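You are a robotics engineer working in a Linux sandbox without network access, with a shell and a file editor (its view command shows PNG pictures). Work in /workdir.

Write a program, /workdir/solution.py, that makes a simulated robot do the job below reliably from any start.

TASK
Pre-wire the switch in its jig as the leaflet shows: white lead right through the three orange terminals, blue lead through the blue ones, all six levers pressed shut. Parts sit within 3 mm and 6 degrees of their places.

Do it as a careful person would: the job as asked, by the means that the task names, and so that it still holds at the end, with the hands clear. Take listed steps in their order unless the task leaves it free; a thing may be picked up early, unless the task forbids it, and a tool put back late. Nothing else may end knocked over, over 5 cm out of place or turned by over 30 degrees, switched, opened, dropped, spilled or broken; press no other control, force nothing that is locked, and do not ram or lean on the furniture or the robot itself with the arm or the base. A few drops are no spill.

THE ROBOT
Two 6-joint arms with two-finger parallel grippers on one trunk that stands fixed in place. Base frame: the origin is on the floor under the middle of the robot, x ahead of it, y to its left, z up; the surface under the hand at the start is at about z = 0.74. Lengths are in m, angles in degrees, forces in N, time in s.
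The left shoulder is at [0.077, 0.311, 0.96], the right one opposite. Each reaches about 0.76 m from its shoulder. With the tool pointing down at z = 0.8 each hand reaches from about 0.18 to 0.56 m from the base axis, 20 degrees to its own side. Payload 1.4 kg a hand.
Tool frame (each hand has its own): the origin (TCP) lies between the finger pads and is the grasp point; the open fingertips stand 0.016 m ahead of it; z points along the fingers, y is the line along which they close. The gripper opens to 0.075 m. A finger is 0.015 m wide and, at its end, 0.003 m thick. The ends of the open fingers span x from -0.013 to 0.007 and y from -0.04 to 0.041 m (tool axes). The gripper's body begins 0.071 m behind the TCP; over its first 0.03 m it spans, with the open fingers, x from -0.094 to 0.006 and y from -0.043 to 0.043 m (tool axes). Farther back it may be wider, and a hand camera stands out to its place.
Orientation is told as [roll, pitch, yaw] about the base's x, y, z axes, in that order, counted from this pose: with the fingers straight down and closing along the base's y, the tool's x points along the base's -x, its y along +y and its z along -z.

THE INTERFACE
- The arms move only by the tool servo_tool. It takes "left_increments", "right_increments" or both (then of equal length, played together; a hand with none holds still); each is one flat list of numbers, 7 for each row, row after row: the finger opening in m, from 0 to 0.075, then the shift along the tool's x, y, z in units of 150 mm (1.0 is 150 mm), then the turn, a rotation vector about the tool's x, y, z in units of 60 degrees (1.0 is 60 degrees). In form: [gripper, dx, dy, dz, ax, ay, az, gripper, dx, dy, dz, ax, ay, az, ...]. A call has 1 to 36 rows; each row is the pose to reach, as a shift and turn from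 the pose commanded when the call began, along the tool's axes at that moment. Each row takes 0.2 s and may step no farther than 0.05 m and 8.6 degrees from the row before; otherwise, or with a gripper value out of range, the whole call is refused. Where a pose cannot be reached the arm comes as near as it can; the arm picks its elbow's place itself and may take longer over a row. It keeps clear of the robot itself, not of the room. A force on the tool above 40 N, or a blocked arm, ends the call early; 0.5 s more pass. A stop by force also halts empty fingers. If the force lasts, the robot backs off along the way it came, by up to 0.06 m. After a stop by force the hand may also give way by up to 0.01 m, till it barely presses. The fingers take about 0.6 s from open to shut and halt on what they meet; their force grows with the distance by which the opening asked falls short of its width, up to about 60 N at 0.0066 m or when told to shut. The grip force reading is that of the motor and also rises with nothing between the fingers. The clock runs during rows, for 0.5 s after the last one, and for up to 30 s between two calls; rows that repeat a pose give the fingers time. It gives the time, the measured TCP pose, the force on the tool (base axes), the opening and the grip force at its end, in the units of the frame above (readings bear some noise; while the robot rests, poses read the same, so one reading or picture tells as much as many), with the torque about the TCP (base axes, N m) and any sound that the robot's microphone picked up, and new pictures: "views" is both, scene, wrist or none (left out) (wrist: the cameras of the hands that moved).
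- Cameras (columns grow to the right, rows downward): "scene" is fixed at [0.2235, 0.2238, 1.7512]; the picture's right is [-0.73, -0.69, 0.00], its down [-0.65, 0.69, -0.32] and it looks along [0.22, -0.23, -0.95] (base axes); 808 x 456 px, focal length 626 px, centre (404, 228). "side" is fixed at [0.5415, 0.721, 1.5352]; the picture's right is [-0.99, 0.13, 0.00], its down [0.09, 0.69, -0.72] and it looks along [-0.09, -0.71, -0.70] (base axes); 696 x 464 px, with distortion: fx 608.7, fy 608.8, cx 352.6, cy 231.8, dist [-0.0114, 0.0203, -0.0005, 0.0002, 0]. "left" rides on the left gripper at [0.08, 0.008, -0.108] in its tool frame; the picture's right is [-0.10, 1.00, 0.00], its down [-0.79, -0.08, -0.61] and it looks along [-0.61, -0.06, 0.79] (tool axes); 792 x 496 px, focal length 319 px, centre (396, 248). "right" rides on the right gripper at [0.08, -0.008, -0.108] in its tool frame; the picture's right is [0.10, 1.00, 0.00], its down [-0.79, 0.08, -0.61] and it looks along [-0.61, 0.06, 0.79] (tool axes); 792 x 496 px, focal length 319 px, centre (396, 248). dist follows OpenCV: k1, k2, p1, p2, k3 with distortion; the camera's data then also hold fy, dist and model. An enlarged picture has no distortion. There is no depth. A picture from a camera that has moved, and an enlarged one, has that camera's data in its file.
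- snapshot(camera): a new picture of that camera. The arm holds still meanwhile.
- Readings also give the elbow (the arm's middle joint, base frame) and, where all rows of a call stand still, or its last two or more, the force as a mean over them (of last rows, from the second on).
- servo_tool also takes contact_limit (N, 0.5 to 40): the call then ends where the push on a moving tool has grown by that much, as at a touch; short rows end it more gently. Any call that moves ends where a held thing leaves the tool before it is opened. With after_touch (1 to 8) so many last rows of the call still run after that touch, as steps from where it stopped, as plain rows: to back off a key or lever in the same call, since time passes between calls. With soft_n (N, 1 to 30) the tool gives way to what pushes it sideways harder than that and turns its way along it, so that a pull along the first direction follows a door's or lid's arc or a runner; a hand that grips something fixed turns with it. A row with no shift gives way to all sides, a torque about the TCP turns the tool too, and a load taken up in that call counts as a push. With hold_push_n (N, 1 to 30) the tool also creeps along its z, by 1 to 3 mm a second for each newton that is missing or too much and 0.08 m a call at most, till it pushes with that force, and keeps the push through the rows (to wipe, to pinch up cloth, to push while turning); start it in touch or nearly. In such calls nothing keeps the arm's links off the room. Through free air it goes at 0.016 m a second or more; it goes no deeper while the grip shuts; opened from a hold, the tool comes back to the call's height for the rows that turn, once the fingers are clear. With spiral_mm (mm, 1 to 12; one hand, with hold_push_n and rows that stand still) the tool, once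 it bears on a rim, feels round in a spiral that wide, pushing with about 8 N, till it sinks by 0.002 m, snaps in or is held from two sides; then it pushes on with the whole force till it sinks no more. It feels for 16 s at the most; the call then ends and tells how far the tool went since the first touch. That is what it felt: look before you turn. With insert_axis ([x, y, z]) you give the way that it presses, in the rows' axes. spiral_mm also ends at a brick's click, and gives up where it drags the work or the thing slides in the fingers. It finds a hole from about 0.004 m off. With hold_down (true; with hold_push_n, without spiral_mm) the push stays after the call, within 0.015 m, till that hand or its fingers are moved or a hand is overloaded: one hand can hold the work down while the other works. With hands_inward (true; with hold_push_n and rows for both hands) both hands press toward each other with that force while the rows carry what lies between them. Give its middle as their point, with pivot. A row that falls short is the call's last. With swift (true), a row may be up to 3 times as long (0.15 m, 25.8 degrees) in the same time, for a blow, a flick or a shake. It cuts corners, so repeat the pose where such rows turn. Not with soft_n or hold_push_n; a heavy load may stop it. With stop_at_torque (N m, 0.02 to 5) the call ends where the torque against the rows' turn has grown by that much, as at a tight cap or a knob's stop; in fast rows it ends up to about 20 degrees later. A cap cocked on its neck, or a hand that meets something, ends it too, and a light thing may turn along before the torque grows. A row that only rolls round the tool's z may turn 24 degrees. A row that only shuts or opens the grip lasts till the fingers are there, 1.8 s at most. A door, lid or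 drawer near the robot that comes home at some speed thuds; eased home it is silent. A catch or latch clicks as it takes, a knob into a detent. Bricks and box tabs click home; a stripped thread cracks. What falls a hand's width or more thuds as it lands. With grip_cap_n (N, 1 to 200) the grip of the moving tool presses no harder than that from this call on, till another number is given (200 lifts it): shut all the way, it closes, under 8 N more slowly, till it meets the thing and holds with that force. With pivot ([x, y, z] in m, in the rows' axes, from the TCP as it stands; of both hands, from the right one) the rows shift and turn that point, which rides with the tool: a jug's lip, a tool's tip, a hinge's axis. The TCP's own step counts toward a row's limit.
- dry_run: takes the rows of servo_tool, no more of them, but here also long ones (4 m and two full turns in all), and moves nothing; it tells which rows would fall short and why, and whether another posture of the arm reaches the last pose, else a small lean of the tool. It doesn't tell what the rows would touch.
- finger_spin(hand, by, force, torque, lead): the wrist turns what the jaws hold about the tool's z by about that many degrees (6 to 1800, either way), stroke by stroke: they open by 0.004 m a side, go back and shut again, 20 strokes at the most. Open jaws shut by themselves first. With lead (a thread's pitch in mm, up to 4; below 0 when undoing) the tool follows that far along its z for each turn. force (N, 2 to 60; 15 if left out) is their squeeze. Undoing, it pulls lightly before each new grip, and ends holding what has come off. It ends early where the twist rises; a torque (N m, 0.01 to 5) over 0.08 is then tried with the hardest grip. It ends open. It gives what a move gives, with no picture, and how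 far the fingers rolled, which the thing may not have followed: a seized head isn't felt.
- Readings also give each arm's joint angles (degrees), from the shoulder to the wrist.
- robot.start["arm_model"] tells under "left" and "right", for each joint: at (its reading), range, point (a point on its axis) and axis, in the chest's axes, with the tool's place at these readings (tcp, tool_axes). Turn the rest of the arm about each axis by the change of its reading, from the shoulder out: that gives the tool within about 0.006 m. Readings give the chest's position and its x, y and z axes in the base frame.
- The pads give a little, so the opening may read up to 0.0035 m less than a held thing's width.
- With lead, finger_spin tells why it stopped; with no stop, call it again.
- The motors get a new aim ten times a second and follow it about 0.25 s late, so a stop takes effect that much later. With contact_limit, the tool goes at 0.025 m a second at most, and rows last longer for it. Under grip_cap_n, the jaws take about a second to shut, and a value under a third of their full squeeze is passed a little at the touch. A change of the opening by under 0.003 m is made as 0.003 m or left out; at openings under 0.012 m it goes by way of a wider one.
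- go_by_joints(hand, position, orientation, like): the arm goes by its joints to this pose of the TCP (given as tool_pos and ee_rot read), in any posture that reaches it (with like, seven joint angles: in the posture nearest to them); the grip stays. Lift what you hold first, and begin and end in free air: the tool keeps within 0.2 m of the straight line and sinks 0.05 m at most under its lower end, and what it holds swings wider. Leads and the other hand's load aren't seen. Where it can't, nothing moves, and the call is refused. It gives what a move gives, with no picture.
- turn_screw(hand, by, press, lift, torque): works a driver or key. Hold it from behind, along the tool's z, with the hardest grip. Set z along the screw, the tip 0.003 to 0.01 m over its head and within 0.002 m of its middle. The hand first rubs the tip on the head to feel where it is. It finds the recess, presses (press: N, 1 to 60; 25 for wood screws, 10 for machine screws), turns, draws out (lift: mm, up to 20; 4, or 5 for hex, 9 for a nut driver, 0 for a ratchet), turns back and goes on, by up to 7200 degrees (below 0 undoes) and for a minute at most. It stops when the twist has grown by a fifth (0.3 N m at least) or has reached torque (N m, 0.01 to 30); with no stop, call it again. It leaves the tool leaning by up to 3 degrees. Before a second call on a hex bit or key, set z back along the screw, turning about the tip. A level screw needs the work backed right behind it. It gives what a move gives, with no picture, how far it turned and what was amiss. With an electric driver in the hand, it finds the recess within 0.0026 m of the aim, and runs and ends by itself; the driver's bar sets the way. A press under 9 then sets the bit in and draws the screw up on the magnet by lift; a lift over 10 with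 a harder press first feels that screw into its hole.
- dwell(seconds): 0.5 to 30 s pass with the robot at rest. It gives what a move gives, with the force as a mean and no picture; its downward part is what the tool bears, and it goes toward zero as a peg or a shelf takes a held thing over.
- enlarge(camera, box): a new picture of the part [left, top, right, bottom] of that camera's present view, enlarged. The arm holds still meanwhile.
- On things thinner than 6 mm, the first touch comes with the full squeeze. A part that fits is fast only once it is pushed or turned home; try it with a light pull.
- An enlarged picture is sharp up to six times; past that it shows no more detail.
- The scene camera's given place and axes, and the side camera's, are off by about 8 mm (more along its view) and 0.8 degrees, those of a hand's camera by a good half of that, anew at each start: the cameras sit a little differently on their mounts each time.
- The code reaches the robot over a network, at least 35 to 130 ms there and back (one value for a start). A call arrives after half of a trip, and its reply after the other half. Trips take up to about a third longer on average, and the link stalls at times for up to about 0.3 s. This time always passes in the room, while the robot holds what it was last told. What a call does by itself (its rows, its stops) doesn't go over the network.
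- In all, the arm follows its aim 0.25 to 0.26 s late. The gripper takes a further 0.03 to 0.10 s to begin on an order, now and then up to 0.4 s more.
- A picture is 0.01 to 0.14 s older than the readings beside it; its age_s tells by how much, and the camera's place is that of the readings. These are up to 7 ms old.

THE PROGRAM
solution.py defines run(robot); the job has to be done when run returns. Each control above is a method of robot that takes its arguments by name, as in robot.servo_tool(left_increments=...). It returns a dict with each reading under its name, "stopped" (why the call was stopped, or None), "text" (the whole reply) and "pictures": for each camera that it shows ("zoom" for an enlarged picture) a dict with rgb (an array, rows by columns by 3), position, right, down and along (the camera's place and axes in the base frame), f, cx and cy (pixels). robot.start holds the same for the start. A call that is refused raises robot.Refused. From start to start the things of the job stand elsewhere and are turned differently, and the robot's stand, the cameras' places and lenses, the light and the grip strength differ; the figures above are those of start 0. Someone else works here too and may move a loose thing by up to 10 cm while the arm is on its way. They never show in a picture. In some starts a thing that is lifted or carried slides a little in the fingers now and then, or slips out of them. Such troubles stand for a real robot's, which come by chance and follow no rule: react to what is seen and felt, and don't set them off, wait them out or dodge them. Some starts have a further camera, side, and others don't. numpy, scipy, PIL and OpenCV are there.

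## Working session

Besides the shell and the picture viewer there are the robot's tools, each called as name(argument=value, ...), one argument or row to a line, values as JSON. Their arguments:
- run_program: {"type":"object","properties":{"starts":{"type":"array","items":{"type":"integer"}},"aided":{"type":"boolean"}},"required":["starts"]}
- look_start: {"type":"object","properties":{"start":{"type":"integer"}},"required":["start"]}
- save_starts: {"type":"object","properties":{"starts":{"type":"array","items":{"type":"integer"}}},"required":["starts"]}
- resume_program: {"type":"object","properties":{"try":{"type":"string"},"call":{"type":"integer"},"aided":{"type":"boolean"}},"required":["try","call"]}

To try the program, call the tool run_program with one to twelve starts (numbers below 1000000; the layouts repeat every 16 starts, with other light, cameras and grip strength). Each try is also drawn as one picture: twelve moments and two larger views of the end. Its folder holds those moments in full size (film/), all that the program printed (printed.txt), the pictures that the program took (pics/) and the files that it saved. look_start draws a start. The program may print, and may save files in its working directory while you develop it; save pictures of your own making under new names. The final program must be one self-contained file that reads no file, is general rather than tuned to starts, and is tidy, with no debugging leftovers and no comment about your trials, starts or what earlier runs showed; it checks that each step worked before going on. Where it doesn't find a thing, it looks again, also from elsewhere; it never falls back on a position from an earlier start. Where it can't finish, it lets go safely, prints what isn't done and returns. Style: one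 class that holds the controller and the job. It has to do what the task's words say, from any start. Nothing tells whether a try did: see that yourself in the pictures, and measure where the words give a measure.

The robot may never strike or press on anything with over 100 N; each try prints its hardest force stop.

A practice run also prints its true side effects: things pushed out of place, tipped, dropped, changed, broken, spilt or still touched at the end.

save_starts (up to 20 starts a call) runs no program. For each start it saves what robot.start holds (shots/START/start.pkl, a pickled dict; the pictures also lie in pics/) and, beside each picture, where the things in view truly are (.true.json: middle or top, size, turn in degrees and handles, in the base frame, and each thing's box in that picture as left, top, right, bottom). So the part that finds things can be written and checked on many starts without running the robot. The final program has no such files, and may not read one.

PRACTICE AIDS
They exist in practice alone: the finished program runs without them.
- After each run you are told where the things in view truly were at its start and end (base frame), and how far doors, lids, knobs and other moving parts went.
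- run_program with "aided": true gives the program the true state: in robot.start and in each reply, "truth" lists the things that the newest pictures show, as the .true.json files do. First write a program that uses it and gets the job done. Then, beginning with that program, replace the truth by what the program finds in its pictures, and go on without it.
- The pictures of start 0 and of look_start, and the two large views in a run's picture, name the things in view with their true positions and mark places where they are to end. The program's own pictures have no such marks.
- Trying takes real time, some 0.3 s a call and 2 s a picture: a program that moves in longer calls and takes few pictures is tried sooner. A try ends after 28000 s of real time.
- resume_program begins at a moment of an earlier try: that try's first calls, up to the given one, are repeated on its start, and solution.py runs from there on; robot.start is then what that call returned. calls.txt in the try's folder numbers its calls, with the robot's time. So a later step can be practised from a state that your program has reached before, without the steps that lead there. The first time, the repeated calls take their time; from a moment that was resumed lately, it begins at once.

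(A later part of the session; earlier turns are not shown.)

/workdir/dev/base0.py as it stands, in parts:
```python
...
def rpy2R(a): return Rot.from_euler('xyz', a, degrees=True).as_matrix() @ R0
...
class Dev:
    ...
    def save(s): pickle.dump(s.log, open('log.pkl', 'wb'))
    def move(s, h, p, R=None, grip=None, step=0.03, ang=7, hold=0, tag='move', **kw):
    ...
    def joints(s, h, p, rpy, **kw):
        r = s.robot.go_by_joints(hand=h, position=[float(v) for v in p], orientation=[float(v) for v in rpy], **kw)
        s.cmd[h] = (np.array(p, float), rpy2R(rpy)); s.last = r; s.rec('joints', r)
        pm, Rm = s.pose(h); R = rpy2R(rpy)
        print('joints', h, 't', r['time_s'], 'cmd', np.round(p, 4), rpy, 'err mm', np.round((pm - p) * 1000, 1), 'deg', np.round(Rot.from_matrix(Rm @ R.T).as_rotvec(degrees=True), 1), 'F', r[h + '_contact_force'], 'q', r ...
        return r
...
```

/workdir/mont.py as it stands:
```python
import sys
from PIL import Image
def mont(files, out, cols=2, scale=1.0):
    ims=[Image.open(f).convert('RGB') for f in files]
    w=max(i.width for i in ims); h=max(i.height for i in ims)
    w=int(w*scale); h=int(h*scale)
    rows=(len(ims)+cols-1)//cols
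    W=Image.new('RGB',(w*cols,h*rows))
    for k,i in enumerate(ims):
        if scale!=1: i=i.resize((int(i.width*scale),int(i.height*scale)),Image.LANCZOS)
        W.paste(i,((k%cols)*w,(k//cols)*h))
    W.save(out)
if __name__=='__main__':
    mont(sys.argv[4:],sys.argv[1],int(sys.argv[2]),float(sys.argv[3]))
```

run_program(
  starts=[12],
  aided=true,
)

```text
start 12: the program ran to its end; ended at 34 s after 45 calls; force stops 0; side effects: none; picture: runs/003_start12/film.png
truly, at the start (base frame, m): lever-terminal switch middle [0.46, 0.137, 0.754], turned 90.0 degrees; white bridge lead middle [0.452, -0.24, 0.765], turned -90.0 degrees; blue bridge lead middle [0.408, -0.24, 0.765], turned -90.0 degrees; grey bell push module middle [0.42, 0.34, 0.757], turned -90.0 degrees; white socket module middle [0.42, 0.285, 0.757], turned -90.0 degrees; red pigtail middle [0.511, 0.334, 0.788], turned -90.0 degrees; brown pigtail middle [0.512, 0.302, 0.788], turned -90.0 degrees; cream switch module middle [0.42, 0.23, 0.757], turned -90.0 degrees; white pigtail middle [0.512, 0.268, 0.788], turned -90.0 degrees; blue pigtail middle [0.547, 0.333, 0.788], turned -90.0 degrees; green pigtail middle [0.547, 0.3, 0.788], turned -90.0 degrees; black pigtail middle [0.548, 0.268, 0.788], turned -90.0 degrees; first orange terminal lever middle [0.45, 0.156, 0.776], turned to 60.0 degrees (shut 0.0, open 60.0); yellow pigtail middle [0.548, 0.236, 0.788], turned -90.0 degrees; white face plate middle [0.44, 0.655, 0.757], turned -90.0 degrees; first blue terminal lever middle [0.469, 0.156, 0.776], turned to 60.0 degrees (shut 0.0, open 60.0)
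truly, at the end (base frame, m): lever-terminal switch middle [0.46, 0.137, 0.754], turned 90.0 degrees; white bridge lead middle [0.452, -0.24, 0.765], turned -90.0 degrees; blue bridge lead middle [0.408, -0.24, 0.765], turned -90.0 degrees; first orange terminal lever middle [0.45, 0.156, 0.776], turned to 60.0 degrees (shut 0.0, open 60.0); cream switch module middle [0.42, 0.23, 0.757], turned -90.0 degrees; first blue terminal lever middle [0.469, 0.156, 0.776], turned to 60.0 degrees (shut 0.0, open 60.0); second orange terminal lever middle [0.45, 0.137, 0.776], turned to 60.0 degrees (shut 0.0, open 60.0); second blue terminal lever middle [0.469, 0.137, 0.776], turned to 60.0 degrees (shut 0.0, open 60.0); third orange terminal lever middle [0.45, 0.117, 0.776], turned to 60.0 degrees (shut 0.0, open 60.0); third blue terminal lever middle [0.469, 0.117, 0.776], turned to 60.0 degrees (shut 0.0, open 60.0); white socket module middle [0.42, 0.285, 0.757], turned -90.0 degrees; white pigtail middle [0.512, 0.268, 0.788], turned -90.0 degrees; yellow pigtail middle [0.548, 0.236, 0.788], turned -90.0 degrees; brown pigtail middle [0.512, 0.302, 0.788], turned -90.0 degrees; black pigtail middle [0.548, 0.268, 0.788], turned -90.0 degrees; grey bell push module middle [0.42, 0.34, 0.757], turned -90.0 degrees
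truly, parts that move: first orange terminal lever turns from 0 (shut) to 60 (open) degrees: 60 at the start, 60 to 60 on the way, 60 at the end; first blue terminal lever turns from 0 (shut) to 60 (open) degrees: 60 at the start, 60 to 60 on the way, 60 at the end; third orange terminal lever turns from 0 (shut) to 60 (open) degrees: 60 at the start, 60 to 60 on the way, 60 at the end; third blue terminal lever turns from 0 (shut) to 60 (open) degrees: 60 at the start, 60 to 60 on the way, 60 at the end; second orange terminal lever turns from 0 (shut) to 60 (open) degrees: 60 at the start, 60 to 60 on the way, 60 at the end; second blue terminal lever turns from 0 (shut) to 60 (open) degrees: 60 at the start, 60 to 60 on the way, 60 at the end
1087  0.8654] [ 0.  -0.4 90. ] err mm [-0.4 -3.  -7.3] deg [-0.8  1.3 -1.5] F [3.0, 1.4, 0.0] q [32.5, 40.6, 0.0, 77.5, 63.2, 89.6, -56.0] None
move right t 9.6 cmd [ 0.422  -0.1461  0.847 ] [ -0.  -22.4  90. ] err mm [-2.3 -1.9 -6.7] deg [-1.9  1.4 -0.8] F [1.9, 0.9, -0.1] q [20.3, 29.6, 0.0, 98.7, 45.4, 70.4, -67.6] None
move right t 11.2 cmd [ 0.3929 -0.1584  0.8269] [  0.  -37.4  70. ] err mm [-2.3 -2.2 -7. ] deg [-1.5  1.3  0.9] F [1.7, 1.2, -1.6] q [14.6, 18.2, 0.0, 125.2, 15.6, 60.7, -50.6] None
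move right t 12.3 cmd [ 0.3929 -0.1584  0.8769] [  0.  -37.4  70. ] err mm [ 4.5  0.3 -9.1] deg [-0.6 -1.1  0.6] F [-0.4, 0.0, -1.0] q [14.5, 11.6, 0.0, 121.6, 23.0, 60.4, -50.1] None
move right t 14.7 cmd [0.452  0.1174 0.8417] [ 0.  -0.4 90. ] err mm [-11.9 -59.4  11.3] deg [ 9.9 -2.  -3.8] F [-1.6, -2.7, -0.1] q [44.7, 72.5, 0.0, 17.9, 80.7, 84.4, -41.1] None
move right t 16.3 cmd [0.452  0.086  0.8279] [ -0.  -22.4  90. ] err mm [-20.9 -63.8  -8.3] deg [ 5.9 -0.1 -5. ] F [2.2, 1.7, 0.7] q [37.5, 44.2, 0.0, 81.2, 34.8, 69.5, -43.8] None
move right t 18.0 cmd [0.4333 0.0683 0.806 ] [  0.  -42.4  75. ] err mm [-21.4 -57.5 -13.6] deg [ 5.8 -0.1 -4. ] F [2.1, 1.7, -0.6] q [34.1, 35.1, 0.0, 115.5, -11.7, 62.5, -25.7] None
move right t 21.3 cmd [ 0.3  -0.25  0.96] [0. 0. 0.] err mm [-42.7 -57.9 -56.8] deg [ 9.3 -1.5 -4.6] F [-0.6, 1.0, -0.7] q [-9.2, -4.5, 0.0, 127.0, 57.1, 80.5, -4.6] None
move left t 24.4 cmd [0.4404 0.129  0.8417] [ 0.  -0.4  0. ] err mm [-1.2  1.5  2.3] deg [-0.6 -0.6 -0.8] F [-2.0, 1.7, -0.1] q [21.8, 44.9, 0.0, 73.0, 60.8, 89.8, 21.1] None
move left t 25.7 cmd [0.4762 0.129  0.8424] [ 0.  22.6  0. ] err mm [-14.8  -0.9  -0.5] deg [  0.3 -13.6   0.2] F [-3.3, 0.7, -0.2] q [20.1, 65.5, 0.0, 37.6, 85.4, 87.2, 20.2] None
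move left t 28.2 cmd [0.3969 0.129  0.818 ] [  0.  -32.4   0. ] err mm [-17.    3.9 -25.4] deg [ 0.9 -8.9 -0.8] F [2.0, -0.5, -0.1] q [34.7, 18.5, 0.0, 139.1, -13.3, 112.3, 26.4] None
move left t 30.7 cmd [0.4279 0.1578 0.8357] [  0.  -12.4 -45. ] err mm [-16.8  -2.1  -8.5] deg [ -0.2 -12.7   0.8] F [-1.7, 0.5, -0.3] q [25.1, 21.0, 0.0, 117.3, 18.5, 91.1, -20.2] None
move left t 32.8 cmd [0.4433 0.1859 0.8279] [  0.  -22.4 -80. ] err mm [-10.6  -1.1  -5.4] deg [  0.2 -12.3   1.2] F [-0.1, -0.2, 0.0] q [15.8, 20.9, 0.0, 119.3, 17.7, 73.7, -62.2] None
move left t 34.2 cmd [0.4402 0.203  0.8122] [ -0.  -37.4 -80. ] err mm [-8.1  0.5 -0.9] deg [  0.9 -12.1   1.1] F [0.3, 0.4, 0.7] q [6.0, 21.1, 0.0, 126.1, 8.7, 56.7, -69.7] None
```

```bash
cd /workdir; R=runs/003_start12; ls $R; cut -c1-260 $R/printed.txt | head -12; python3 - <<'EOF'
import pickle
L=pickle.load(open('/workdir/runs/003_start12/log.pkl','rb'))
for t,r,c in L:
    if t=='move': print(r['text'].split('\n')[0], [l for l in r['text'].split('\n') if not l.startswith(('left_','right_','chest','time'))])
print(L[0][1].keys()); print(L[1][1].keys()); print(L[2][1].keys())
EOF
python3 mont.py /tmp/a.png 2 1 $(ls $R/pics/*zoom*.png | head -8); python3 mont.py /tmp/b.png 2 1 $(ls $R/pics/*zoom*.png | tail -6)
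```

```text
calls.txt
film
film.png
log.pkl
pics
printed.txt
solution.py
[{'name': 'lever-terminal switch', 'centre': [0.46, 0.137, 0.754], 'size': [0.1, 0.058, 0.028], 'yaw': 90.0, 'tilt': 0, 'foot_top_z': [0.74, 0.767]}, {'name': 'white bridge lead', 'centre': [0.452, -0.24, 0.765], 'size': [0.116, 0.004, 0.004], 'yaw': -90.0, 't
move left t 0.8 cmd [0.28 0.42 0.98] [0. 0. 0.] err mm [ 1.  -0.6 -9.9] deg [-0.1  1.4  0.9] F [-0.2, -0.2, -0.7] q [-24.1, 5.4, 0.0, 101.5, 74.5, 90.4, -23.3] None
move right t 3.3 cmd [ 0.4013 -0.072   0.8654] [ 0.  -0.4  0. ] err mm [-2.2 -2.4  3.9] deg [0.9 0.  0.6] F [-2.3, -1.2, 0.1] q [30.3, 41.3, 0.0, 73.6, 64.4, 89.4, 29.7] None
move right t 5.6 cmd [ 0.404  -0.0947  0.8654] [ 0.  -0.4 45. ] err mm [ 2.7 -1.7  1.6] deg [ 0.3 -0.  -1.6] F [1.4, 0.2, 1.1] q [31.6, 41.7, 0.0, 73.3, 64.5, 89.7, -11.8] None
move right t 7.9 cmd [ 0.422  -0.1087  0.8654] [ 0.  -0.4 90. ] err mm [-0.4 -3.  -7.3] deg [-0.8  1.3 -1.5] F [3.0, 1.4, 0.0] q [32.5, 40.6, 0.0, 77.5, 63.2, 89.6, -56.0] None
move right t 9.6 cmd [ 0.422  -0.1461  0.847 ] [ -0.  -22.4  90. ] err mm [-2.3 -1.9 -6.7] deg [-1.9  1.4 -0.8] F [1.9, 0.9, -0.1] q [20.3, 29.6, 0.0, 98.7, 45.4, 70.4, -67.6] None
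move right t 11.2 cmd [ 0.3929 -0.1584  0.8269] [  0.  -37.4  70. ] err mm [-2.3 -2.2 -7. ] deg [-1.5  1.3  0.9] F [1.7, 1.2, -1.6] q [14.6, 18.2, 0.0, 125.2, 15.6, 60.7, -50.6] None
move right t 12.3 cmd [ 0.3929 -0.1584  0.8769] [  0.  -37.4  70. ] err mm [ 4.5  0.3 -9.1] deg [-0.6 -1.1  0.6] F [-0.4, 0.0, -1.0] q [14.5, 11.6, 0.0, 121.6, 23.0, 60.4, -50.1] None
move right t 14.7 cmd [0.452  0.1174 0.8417] [ 0.  -0.4 90. ] err mm [-11.9 -59.4  11.3] deg [ 9.9 -2.  -3.8] F [-1.6, -2.7, -0.1] q [44.7, 72.5, 0.0, 17.9, 80.7, 84.4, -41.1] None
move right t 16.3 cmd [0.452  0.086  0.8279] [ -0.  -22.4  90. ] err mm [-20.9 -63.8  -8.3] deg [ 5.9 -0.1 -5. ] F [2.2, 1.7, 0.7] q [37.5, 44.2, 0.0, 81.2, 34.8, 69.5, -43.8] None
move right t 18.0 cmd [0.4333 0.0683 0.806 ] [  0.  -42.4  75. ] err mm [-21.4 -57.5 -13.6] deg [ 5.8 -0.1 -4. ] F [2.1, 1.7, -0.6] q [34.1, 35.1, 0.0, 115.5, -11.7, 62.5, -25.7] None
move right t 21.3 cmd [ 0.3  -0.25  0.96] [0. 0. 0.] err mm [-42.7 -57.9 -56.8] deg [ 9.3 -1.5 -4.6] F [-0.6, 1.0, -0.7] q [-9.2, -4.5, 0.0, 127.0, 57.1, 80.5, -4.6] None
time_s: 0.8 ["left joints allow a turn about the tool's z of: [90.0, -150.0]"]
time_s: 3.3 ["right joints allow a turn about the tool's z of: [80.0, -150.0]"]
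time_s: 5.6 ["right joints allow a turn about the tool's z of: [130.0, -100.0]"]
time_s: 7.9 ["right joints allow a turn about the tool's z of: [180.0, -60.0]"]
time_s: 9.6 ["right joints allow a turn about the tool's z of: [190.0, -40.0]"]
time_s: 11.2 ["right joints allow a turn about the tool's z of: [180.0, -70.0]"]
time_s: 12.3 ["right joints allow a turn about the tool's z of: [180.0, -70.0]"]
time_s: 14.7 ["right hand out of reach, approached as far as the arm can: row 8 (row 8: the arm can't take that pose from this posture; short by 0.007 m and 1.0 degrees)", "right joints allow a turn about the tool's z of: [0.0, -70.0]"]
time_s: 16.3 ["right joints allow a turn about the tool's z of: [170.0, -70.0]"]
time_s: 18.0 ["right joints allow a turn about the tool's z of: [140.0, -90.0]"]
time_s: 21.3 ["right joints allow a turn about the tool's z of: [130.0, -120.0]"]
time_s: 24.4 ["left joints allow a turn about the tool's z of: [140.0, -90.0]"]
time_s: 25.7 ['left hand out of reach, approached as far as the arm can: row 3 (row 3: joint 4 at its end (1 is at the shoulder); short by 0.01 m and 6.0 degrees)', "left joints allow a turn about the tool's z of: [140.0, -100.0]"]
time_s: 28.2 ["left joints allow a turn about the tool's z of: [150.0, -90.0]"]
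time_s: 30.7 ["left joints allow a turn about the tool's z of: [100.0, -140.0]"]
time_s: 32.8 ["left joints allow a turn about the tool's z of: [50.0, -190.0]"]
time_s: 34.2 ["left joints allow a turn about the tool's z of: [40.0, -200.0]"]
dict_keys(['stopped', 'text', 'time_s', 'left_tool_pos', 'left_ee_rot', 'left_contact_force', 'left_wrist_torque', 'left_gripper_width', 'left_grasp_force', 'left_joint angles', 'left_elbow', 'right_tool_pos', 'right_ee_rot', 'right_contact_force', 'right_wrist_torque', 'right_gripper_width', 'right_grasp_force', 'right_joint angles', 'right_elbow', "left joints allow a turn about the tool's z of", 'chest position', 'chest axes', 'truth', 'pictures'])
dict_keys(['stopped', 'text', 'time_s', 'left_tool_pos', 'left_ee_rot', 'left_contact_force', 'left_wrist_torque', 'left_gripper_width', 'left_grasp_force', 'left_joint angles', 'left_elbow', 'right_tool_pos', 'right_ee_rot', 'right_contact_force', 'right_wrist_torque', 'right_gripper_width', 'right_grasp_force', 'right_joint angles', 'right_elbow', "right joints allow a turn about the tool's z of", 'chest position', 'chest axes', 'truth', 'pictures'])
dict_keys(['stopped', 'text', 'taken', 'truth', 'pictures'])
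```

View /tmp/a.png

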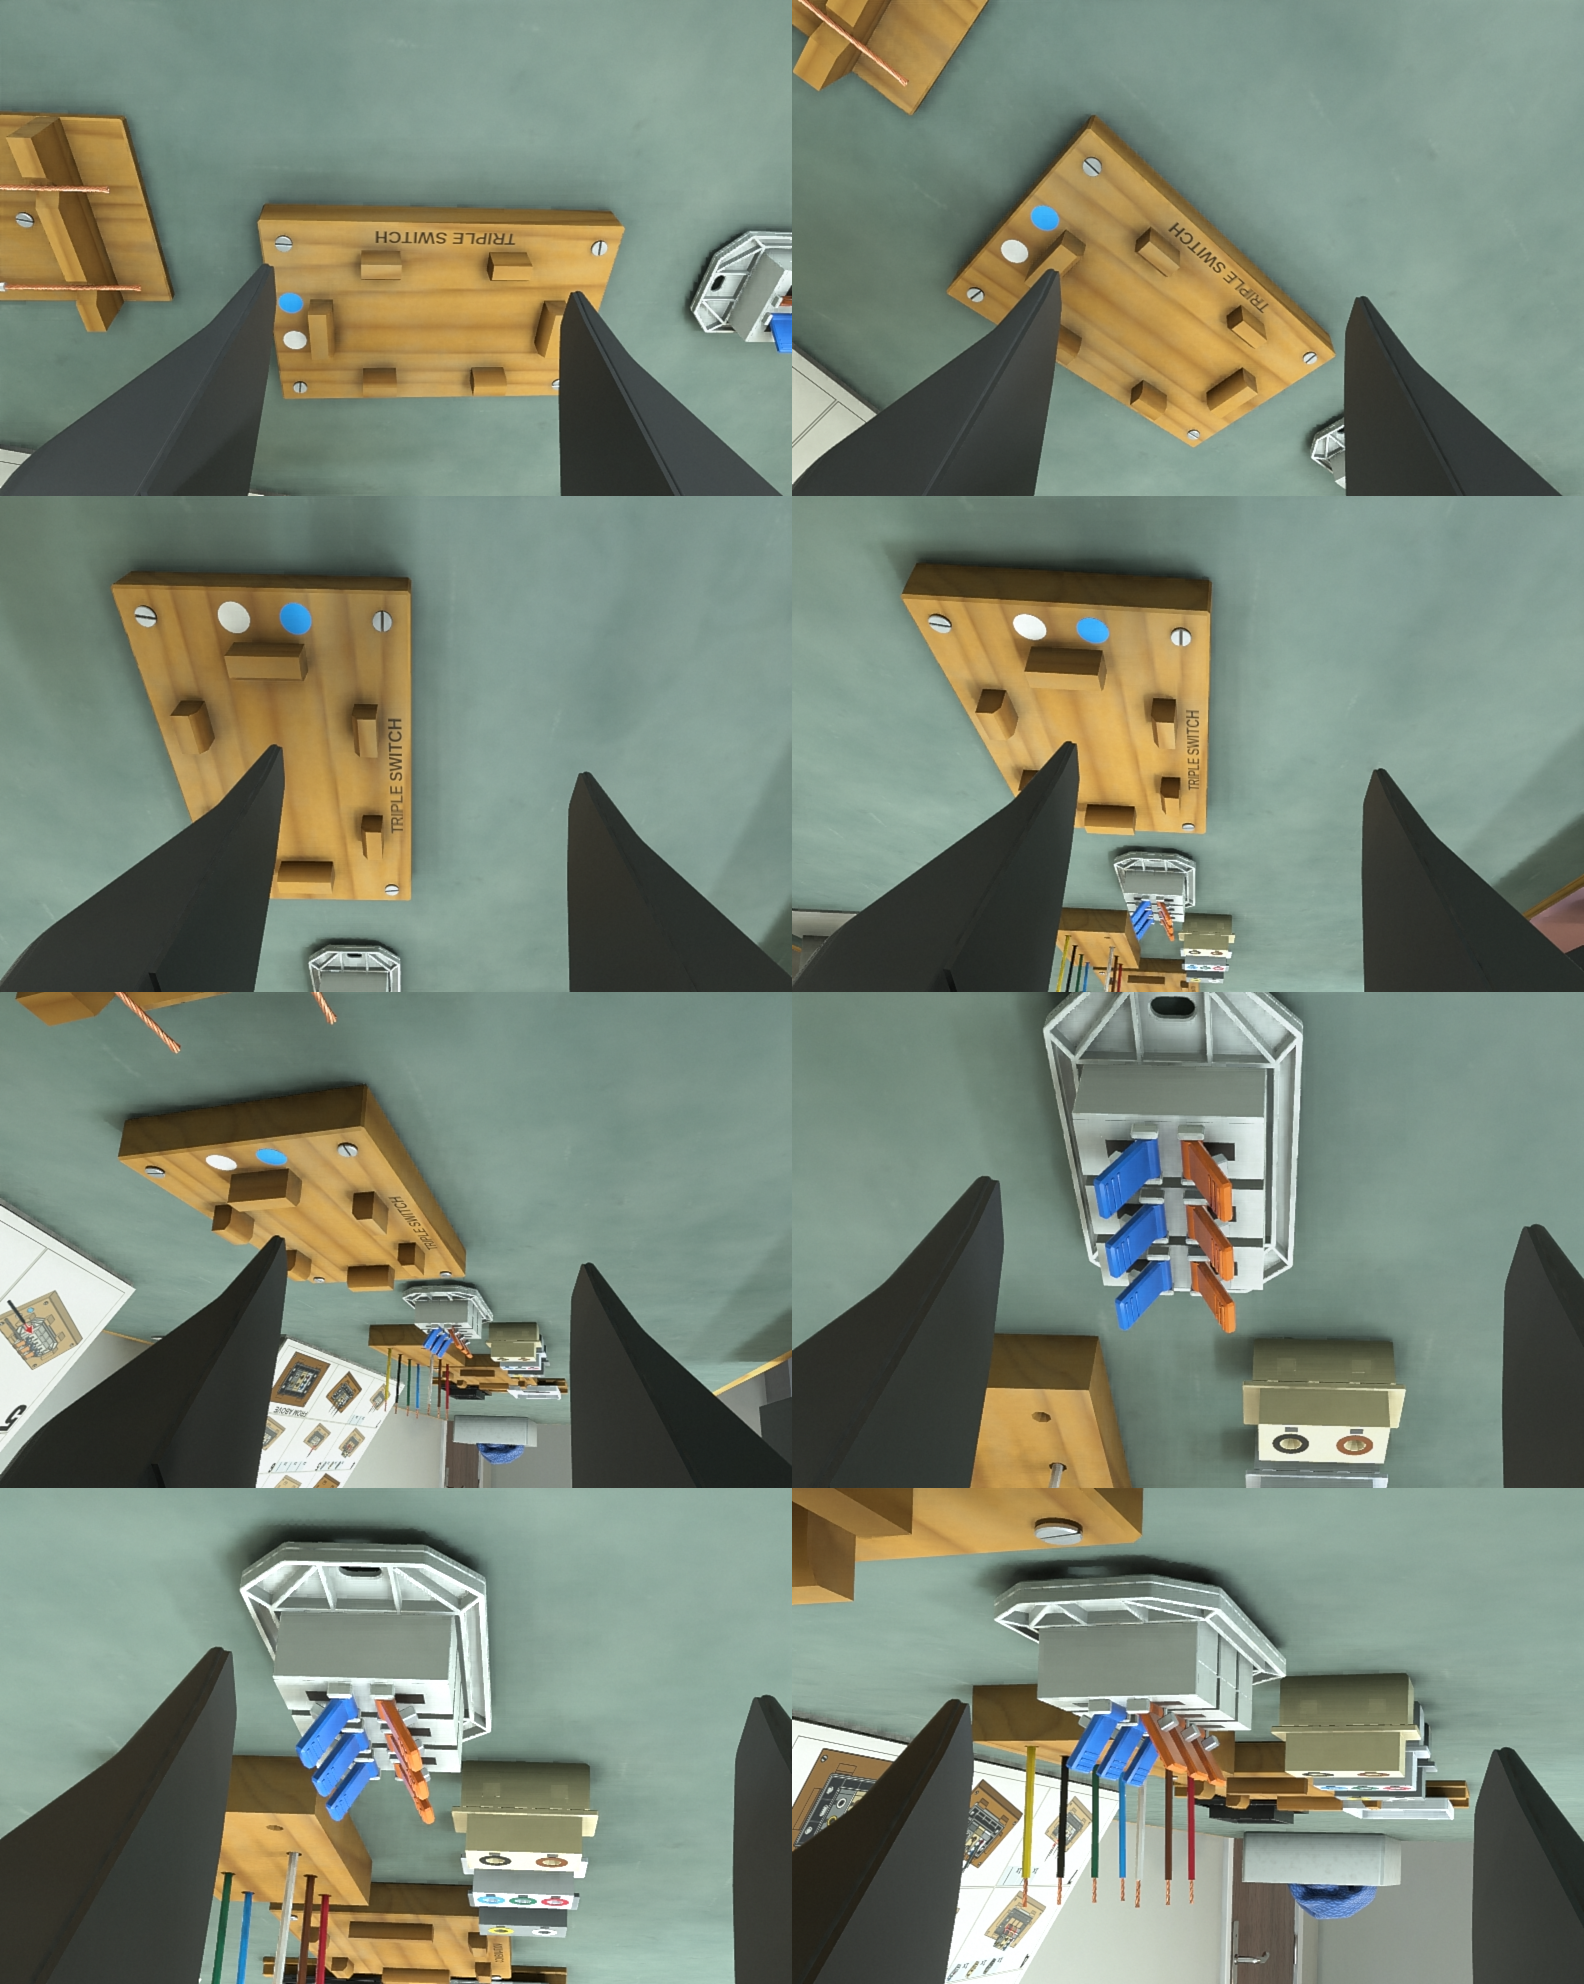

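View /tmp/b.png

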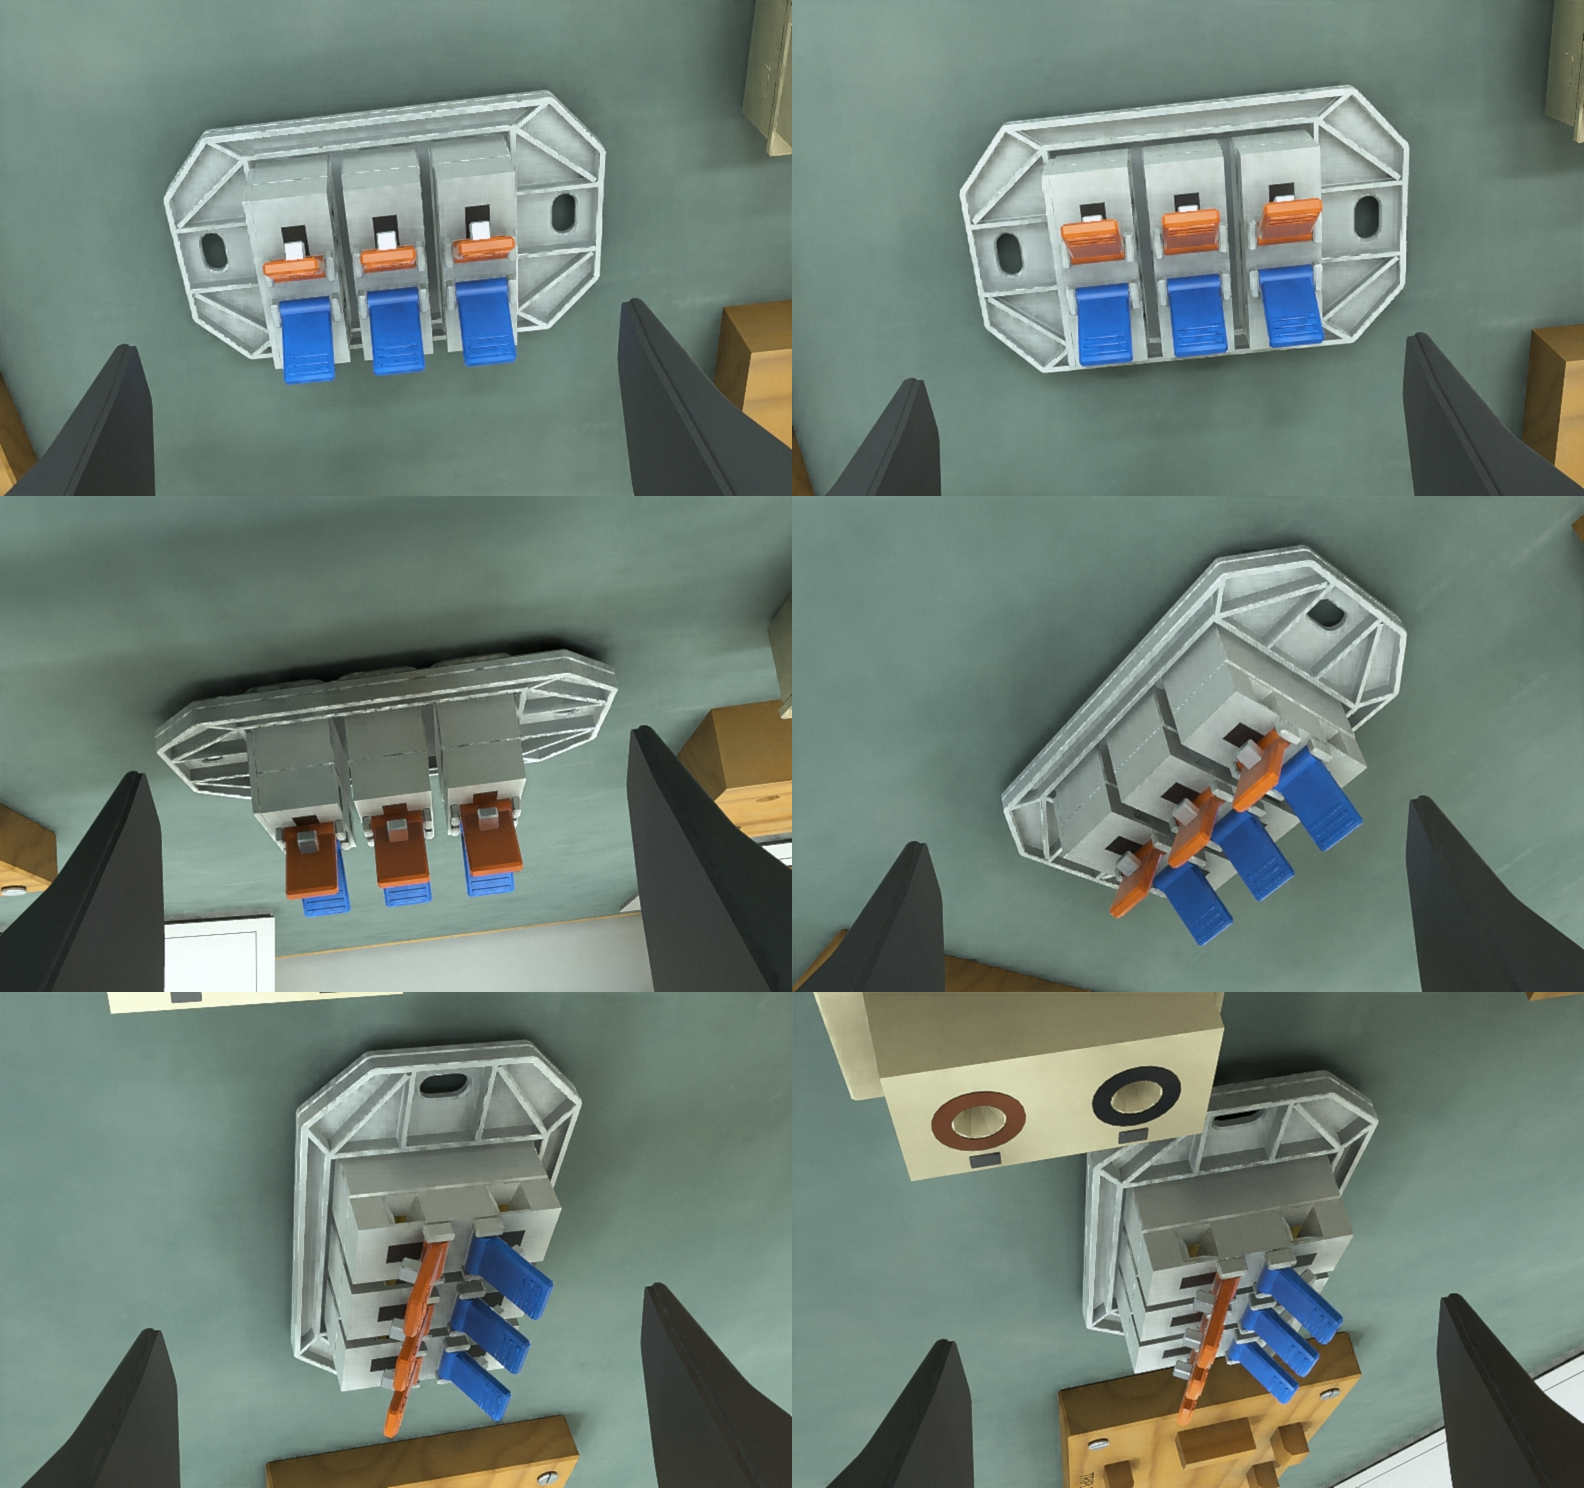

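```bash
cd /workdir; cat >> dev/base0.py <<'EOF'
class Kin:
    def __init__(s, m, chest):
        idx = [0, 1, 3, 4, 5, 6]; s.idx = idx
        s.at = np.radians(np.array(m['at'])[idx]); s.rng = np.radians(np.array(m['range'])[idx])
        s.pt = np.array(m['point'])[idx] + chest; s.ax = np.array(m['axis'])[idx]; s.ax /= np.linalg.norm(s.ax, axis=1)[:, None]
        s.p = np.array(m['tcp']) + chest; s.R = Rot.from_matrix(np.array(m['tool_axes']).T).as_matrix()
    def fk(s, q):
        R = np.eye(3); t = np.zeros(3); pts = []; axs = []
        for a, p, dq in zip(s.ax, s.pt, q - s.at):
            pts.append(R @ p + t); axs.append(R @ a)
            Q = Rot.from_rotvec(a * dq).as_matrix()
            t = t + R @ (p - Q @ p); R = R @ Q
        P = R @ s.p + t
        J = np.vstack([np.cross(axs, P - np.array(pts)).T, np.array(axs).T])
        s.pts = np.array(pts); s.axs = np.array(axs)
        return P, R @ s.R, J
    def ik(s, p, R, q):
        q = np.array(q, float)
        for _ in range(60):
            P, Q, J = s.fk(q)
            e = np.r_[p - P, Rot.from_matrix(R @ Q.T).as_rotvec()]
            if np.abs(e).max() < 1e-7: break
            dq = np.linalg.solve(J.T @ J + 1e-6 * np.eye(6), J.T @ e)
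            q += dq * min(1, 0.3 / np.abs(dq).max())
        return q
EOF
cat dev/base0.py > solution.py; cat >> solution.py <<'EOF'
def run(robot):
    d = Dev(robot)
    d.log.append(('start', {k: v for k, v in robot.start.items()}, dict(d.cmd)))
    d.joints('left', [0.28, 0.42, 0.98], [0,0,0])
    p = np.array([0.43, -0.2, 0.83]); R = rpy2R([0, 0, 90])
    d.joints('right', p, [0, 0, 90])
    d.move('right', p, R, hold=5, tag='hold')
    for ax in range(3):
        e = np.eye(3)[ax]
        for k in [2, 4, 6, 8, 10, 12, 14, 16, 14, 12, 10, 8, 6, 4, 2, 0, -2, -4, -6, -8, -10, -12, -6, 0]:
            d.move('right', p + e * k * 0.001, R, tag='step')
    for ax in range(3):
        e = np.eye(3)[ax]
        for k in [1, 2, 3, 4, 5, 4, 3, 2, 1, 0, -1, -2, -3, -4, -5, -2, 0]:
            d.move('right', p, Rot.from_rotvec(e * k, degrees=True).as_matrix() @ R, tag='turn')
    d.move('right', p, R, hold=10, tag='hold')
    d.save()
EOF
```

```text
(no output)
```

run_program(
  starts=[12],
)

```text
start 12: the program ran to its end; ended at 100 s after 127 calls; force stops 0; side effects: none; picture: runs/004_start12/film.png
truly, at the start (base frame, m): lever-terminal switch middle [0.46, 0.137, 0.754], turned 90.0 degrees; white bridge lead middle [0.452, -0.24, 0.765], turned -90.0 degrees; blue bridge lead middle [0.408, -0.24, 0.765], turned -90.0 degrees; grey bell push module middle [0.42, 0.34, 0.757], turned -90.0 degrees; white socket module middle [0.42, 0.285, 0.757], turned -90.0 degrees; red pigtail middle [0.511, 0.334, 0.788], turned -90.0 degrees; brown pigtail middle [0.512, 0.302, 0.788], turned -90.0 degrees; cream switch module middle [0.42, 0.23, 0.757], turned -90.0 degrees; white pigtail middle [0.512, 0.268, 0.788], turned -90.0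 degrees; blue pigtail middle [0.547, 0.333, 0.788], turned -90.0 degrees; green pigtail middle [0.547, 0.3, 0.788], turned -90.0 degrees; black pigtail middle [0.548, 0.268, 0.788], turned -90.0 degrees; first orange terminal lever middle [0.45, 0.156, 0.776], turned to 60.0 degrees (shut 0.0, open 60.0); yellow pigtail middle [0.548, 0.236, 0.788], turned -90.0 degrees; white face plate middle [0.44, 0.655, 0.757], turned -90.0 degrees; first blue terminal lever middle [0.469, 0.156, 0.776], turned to 60.0 degrees (shut 0.0, open 60.0)
truly, at the end (base frame, m): lever-terminal switch middle [0.46, 0.137, 0.754], turned 90.0 degrees; white bridge lead middle [0.452, -0.24, 0.765], turned -90.0 degrees; blue bridge lead middle [0.408, -0.24, 0.765], turned -90.0 degrees; grey bell push module middle [0.42, 0.34, 0.757], turned -90.0 degrees; white socket module middle [0.42, 0.285, 0.757], turned -90.0 degrees; triple switch leaflet middle [0.727, -0.166, 0.873], turned -110.0 degrees; red pigtail middle [0.511, 0.334, 0.788], turned -90.0 degrees; brown pigtail middle [0.512, 0.302, 0.788], turned -90.0 degrees; cream switch module middle [0.42, 0.23, 0.757], turned -90.0 degrees; third orange terminal lever middle [0.45, 0.117, 0.776], turned to 60.0 degrees (shut 0.0, open 60.0); third blue terminal lever middle [0.469, 0.117, 0.776], turned to 60.0 degrees (shut 0.0, open 60.0); white pigtail middle [0.512, 0.268, 0.788], turned -90.0 degrees; blue pigtail middle [0.547, 0.333, 0.788], turned -90.0 degrees; second orange terminal lever middle [0.45, 0.137, 0.776], turned to 60.0 degrees (shut 0.0, open 60.0); second blue terminal lever middle [0.469, 0.137, 0.776], turned to 60.0 degrees (shut 0.0, open 60.0); green pigtail middle [0.547, 0.3, 0.788], turned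 -90.0 degrees
truly, parts that move: first orange terminal lever turns from 0 (shut) to 60 (open) degrees: 60 at the start, 60 to 60 on the way, 60 at the end; first blue terminal lever turns from 0 (shut) to 60 (open) degrees: 60 at the start, 60 to 60 on the way, 60 at the end; third orange terminal lever turns from 0 (shut) to 60 (open) degrees: 60 at the start, 60 to 60 on the way, 60 at the end; third blue terminal lever turns from 0 (shut) to 60 (open) degrees: 60 at the start, 60 to 60 on the way, 60 at the end; second orange terminal lever turns from 0 (shut) to 60 (open) degrees: 60 at the start, 60 to 60 on the way, 60 at the end; second blue terminal lever turns from 0 (shut) to 60 (open) degrees: 60 at the start, 60 to 60 on the way, 60 at the end
 mm [0.7 0.2 3.9] deg [-0.1 -0.8 -0.9] F [-0.6, -0.1, -0.3] q [21.5, 33.1, 0.0, 95.8, 50.4, 90.4, -71.6] None
turn right t 88.4 cmd [ 0.43 -0.2   0.83] [ 0.  0. 95.] err mm [1.2 0.4 3.9] deg [-0.  -0.8 -1.2] F [-1.0, 0.1, 0.8] q [21.6, 33.1, 0.0, 95.8, 50.4, 90.4, -72.3] None
turn right t 89.2 cmd [ 0.43 -0.2   0.83] [ 0.  0. 94.] err mm [ 0.9 -0.1  3.9] deg [-0.1 -0.6 -0.2] F [-1.6, 0.4, 0.9] q [21.5, 33.1, 0.0, 95.8, 50.5, 90.3, -72.4] None
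turn right t 90.0 cmd [ 0.43 -0.2   0.83] [ 0.  0. 93.] err mm [ 0.9 -0.6  3.8] deg [-0.1 -0.6  0.7] F [-1.3, -0.1, 0.9] q [21.4, 33.1, 0.0, 95.8, 50.5, 90.3, -72.3] None
turn right t 90.7 cmd [ 0.43 -0.2   0.83] [ 0.  0. 92.] err mm [ 0.4 -0.6  3.8] deg [-0.1 -0.6  0.9] F [-0.9, -0.2, 0.3] q [21.4, 33.1, 0.0, 95.8, 50.6, 90.3, -71.5] None
turn right t 91.5 cmd [ 0.43 -0.2   0.83] [ 0.  0. 91.] err mm [-0.5 -0.9  3.8] deg [-0.1 -0.6  1. ] F [-1.1, -0.2, 0.7] q [21.4, 33.1, 0.0, 95.8, 50.6, 90.3, -70.6] None
turn right t 92.2 cmd [ 0.43 -0.2   0.83] [ 0.  0. 90.] err mm [-1.  -1.2  3.7] deg [-0.1 -0.6  1. ] F [-1.3, 0.3, 1.0] q [21.3, 33.1, 0.0, 95.7, 50.6, 90.3, -69.7] None
turn right t 93.0 cmd [ 0.43 -0.2   0.83] [ 0.  0. 89.] err mm [-1.7 -1.   3.6] deg [-0.1 -0.6  0.9] F [-2.4, -0.6, 0.6] q [21.3, 33.2, 0.0, 95.7, 50.6, 90.3, -68.6] None
turn right t 93.8 cmd [ 0.43 -0.2   0.83] [ 0.  0. 88.] err mm [-1.5 -0.9  3.3] deg [-0.1 -0.6  1. ] F [-1.6, -1.5, -0.6] q [21.3, 33.4, 0.0, 95.5, 50.6, 90.3, -67.7] None
turn right t 94.5 cmd [ 0.43 -0.2   0.83] [ 0.  0. 87.] err mm [-2.  -1.   3.5] deg [-0.  -0.7  1. ] F [-1.3, 0.1, -0.8] q [21.3, 33.4, 0.0, 95.4, 50.6, 90.3, -66.7] None
turn right t 95.3 cmd [ 0.43 -0.2   0.83] [ 0.  0. 86.] err mm [-2.4 -1.   3.8] deg [-0.  -0.7  1.2] F [-2.1, -1.1, 0.0] q [21.3, 33.4, 0.0, 95.4, 50.6, 90.3, -65.9] None
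turn right t 96.0 cmd [ 0.43 -0.2   0.83] [ 0.  0. 85.] err mm [-2.2 -0.7  2.7] deg [-0.1 -0.6  1.2] F [-1.7, -0.5, -0.6] q [21.3, 33.7, 0.0, 95.1, 50.6, 90.3, -64.9] None
turn right t 96.8 cmd [ 0.43 -0.2   0.83] [ 0.  0. 88.] err mm [-1.5 -0.6  2.6] deg [-0.  -0.7 -0.8] F [-1.2, -1.0, 0.3] q [21.3, 33.7, 0.0, 95.1, 50.6, 90.3, -65.9] None
turn right t 97.5 cmd [ 0.43 -0.2   0.83] [ 0.  0. 90.] err mm [-0.1 -0.5  2.7] deg [-0.1 -0.7 -0.8] F [-0.4, 0.4, -0.1] q [21.3, 33.7, 0.0, 95.2, 50.6, 90.3, -67.9] None
hold right t 100.3 cmd [ 0.43 -0.2   0.83] [ 0.  0. 90.] err mm [ 0.2 -0.5  2.7] deg [-0.1 -0.7 -0.5] F [-0.9, 0.5, 0.4] q [21.3, 33.7, 0.0, 95.1, 50.6, 90.3, -68.2] None
```

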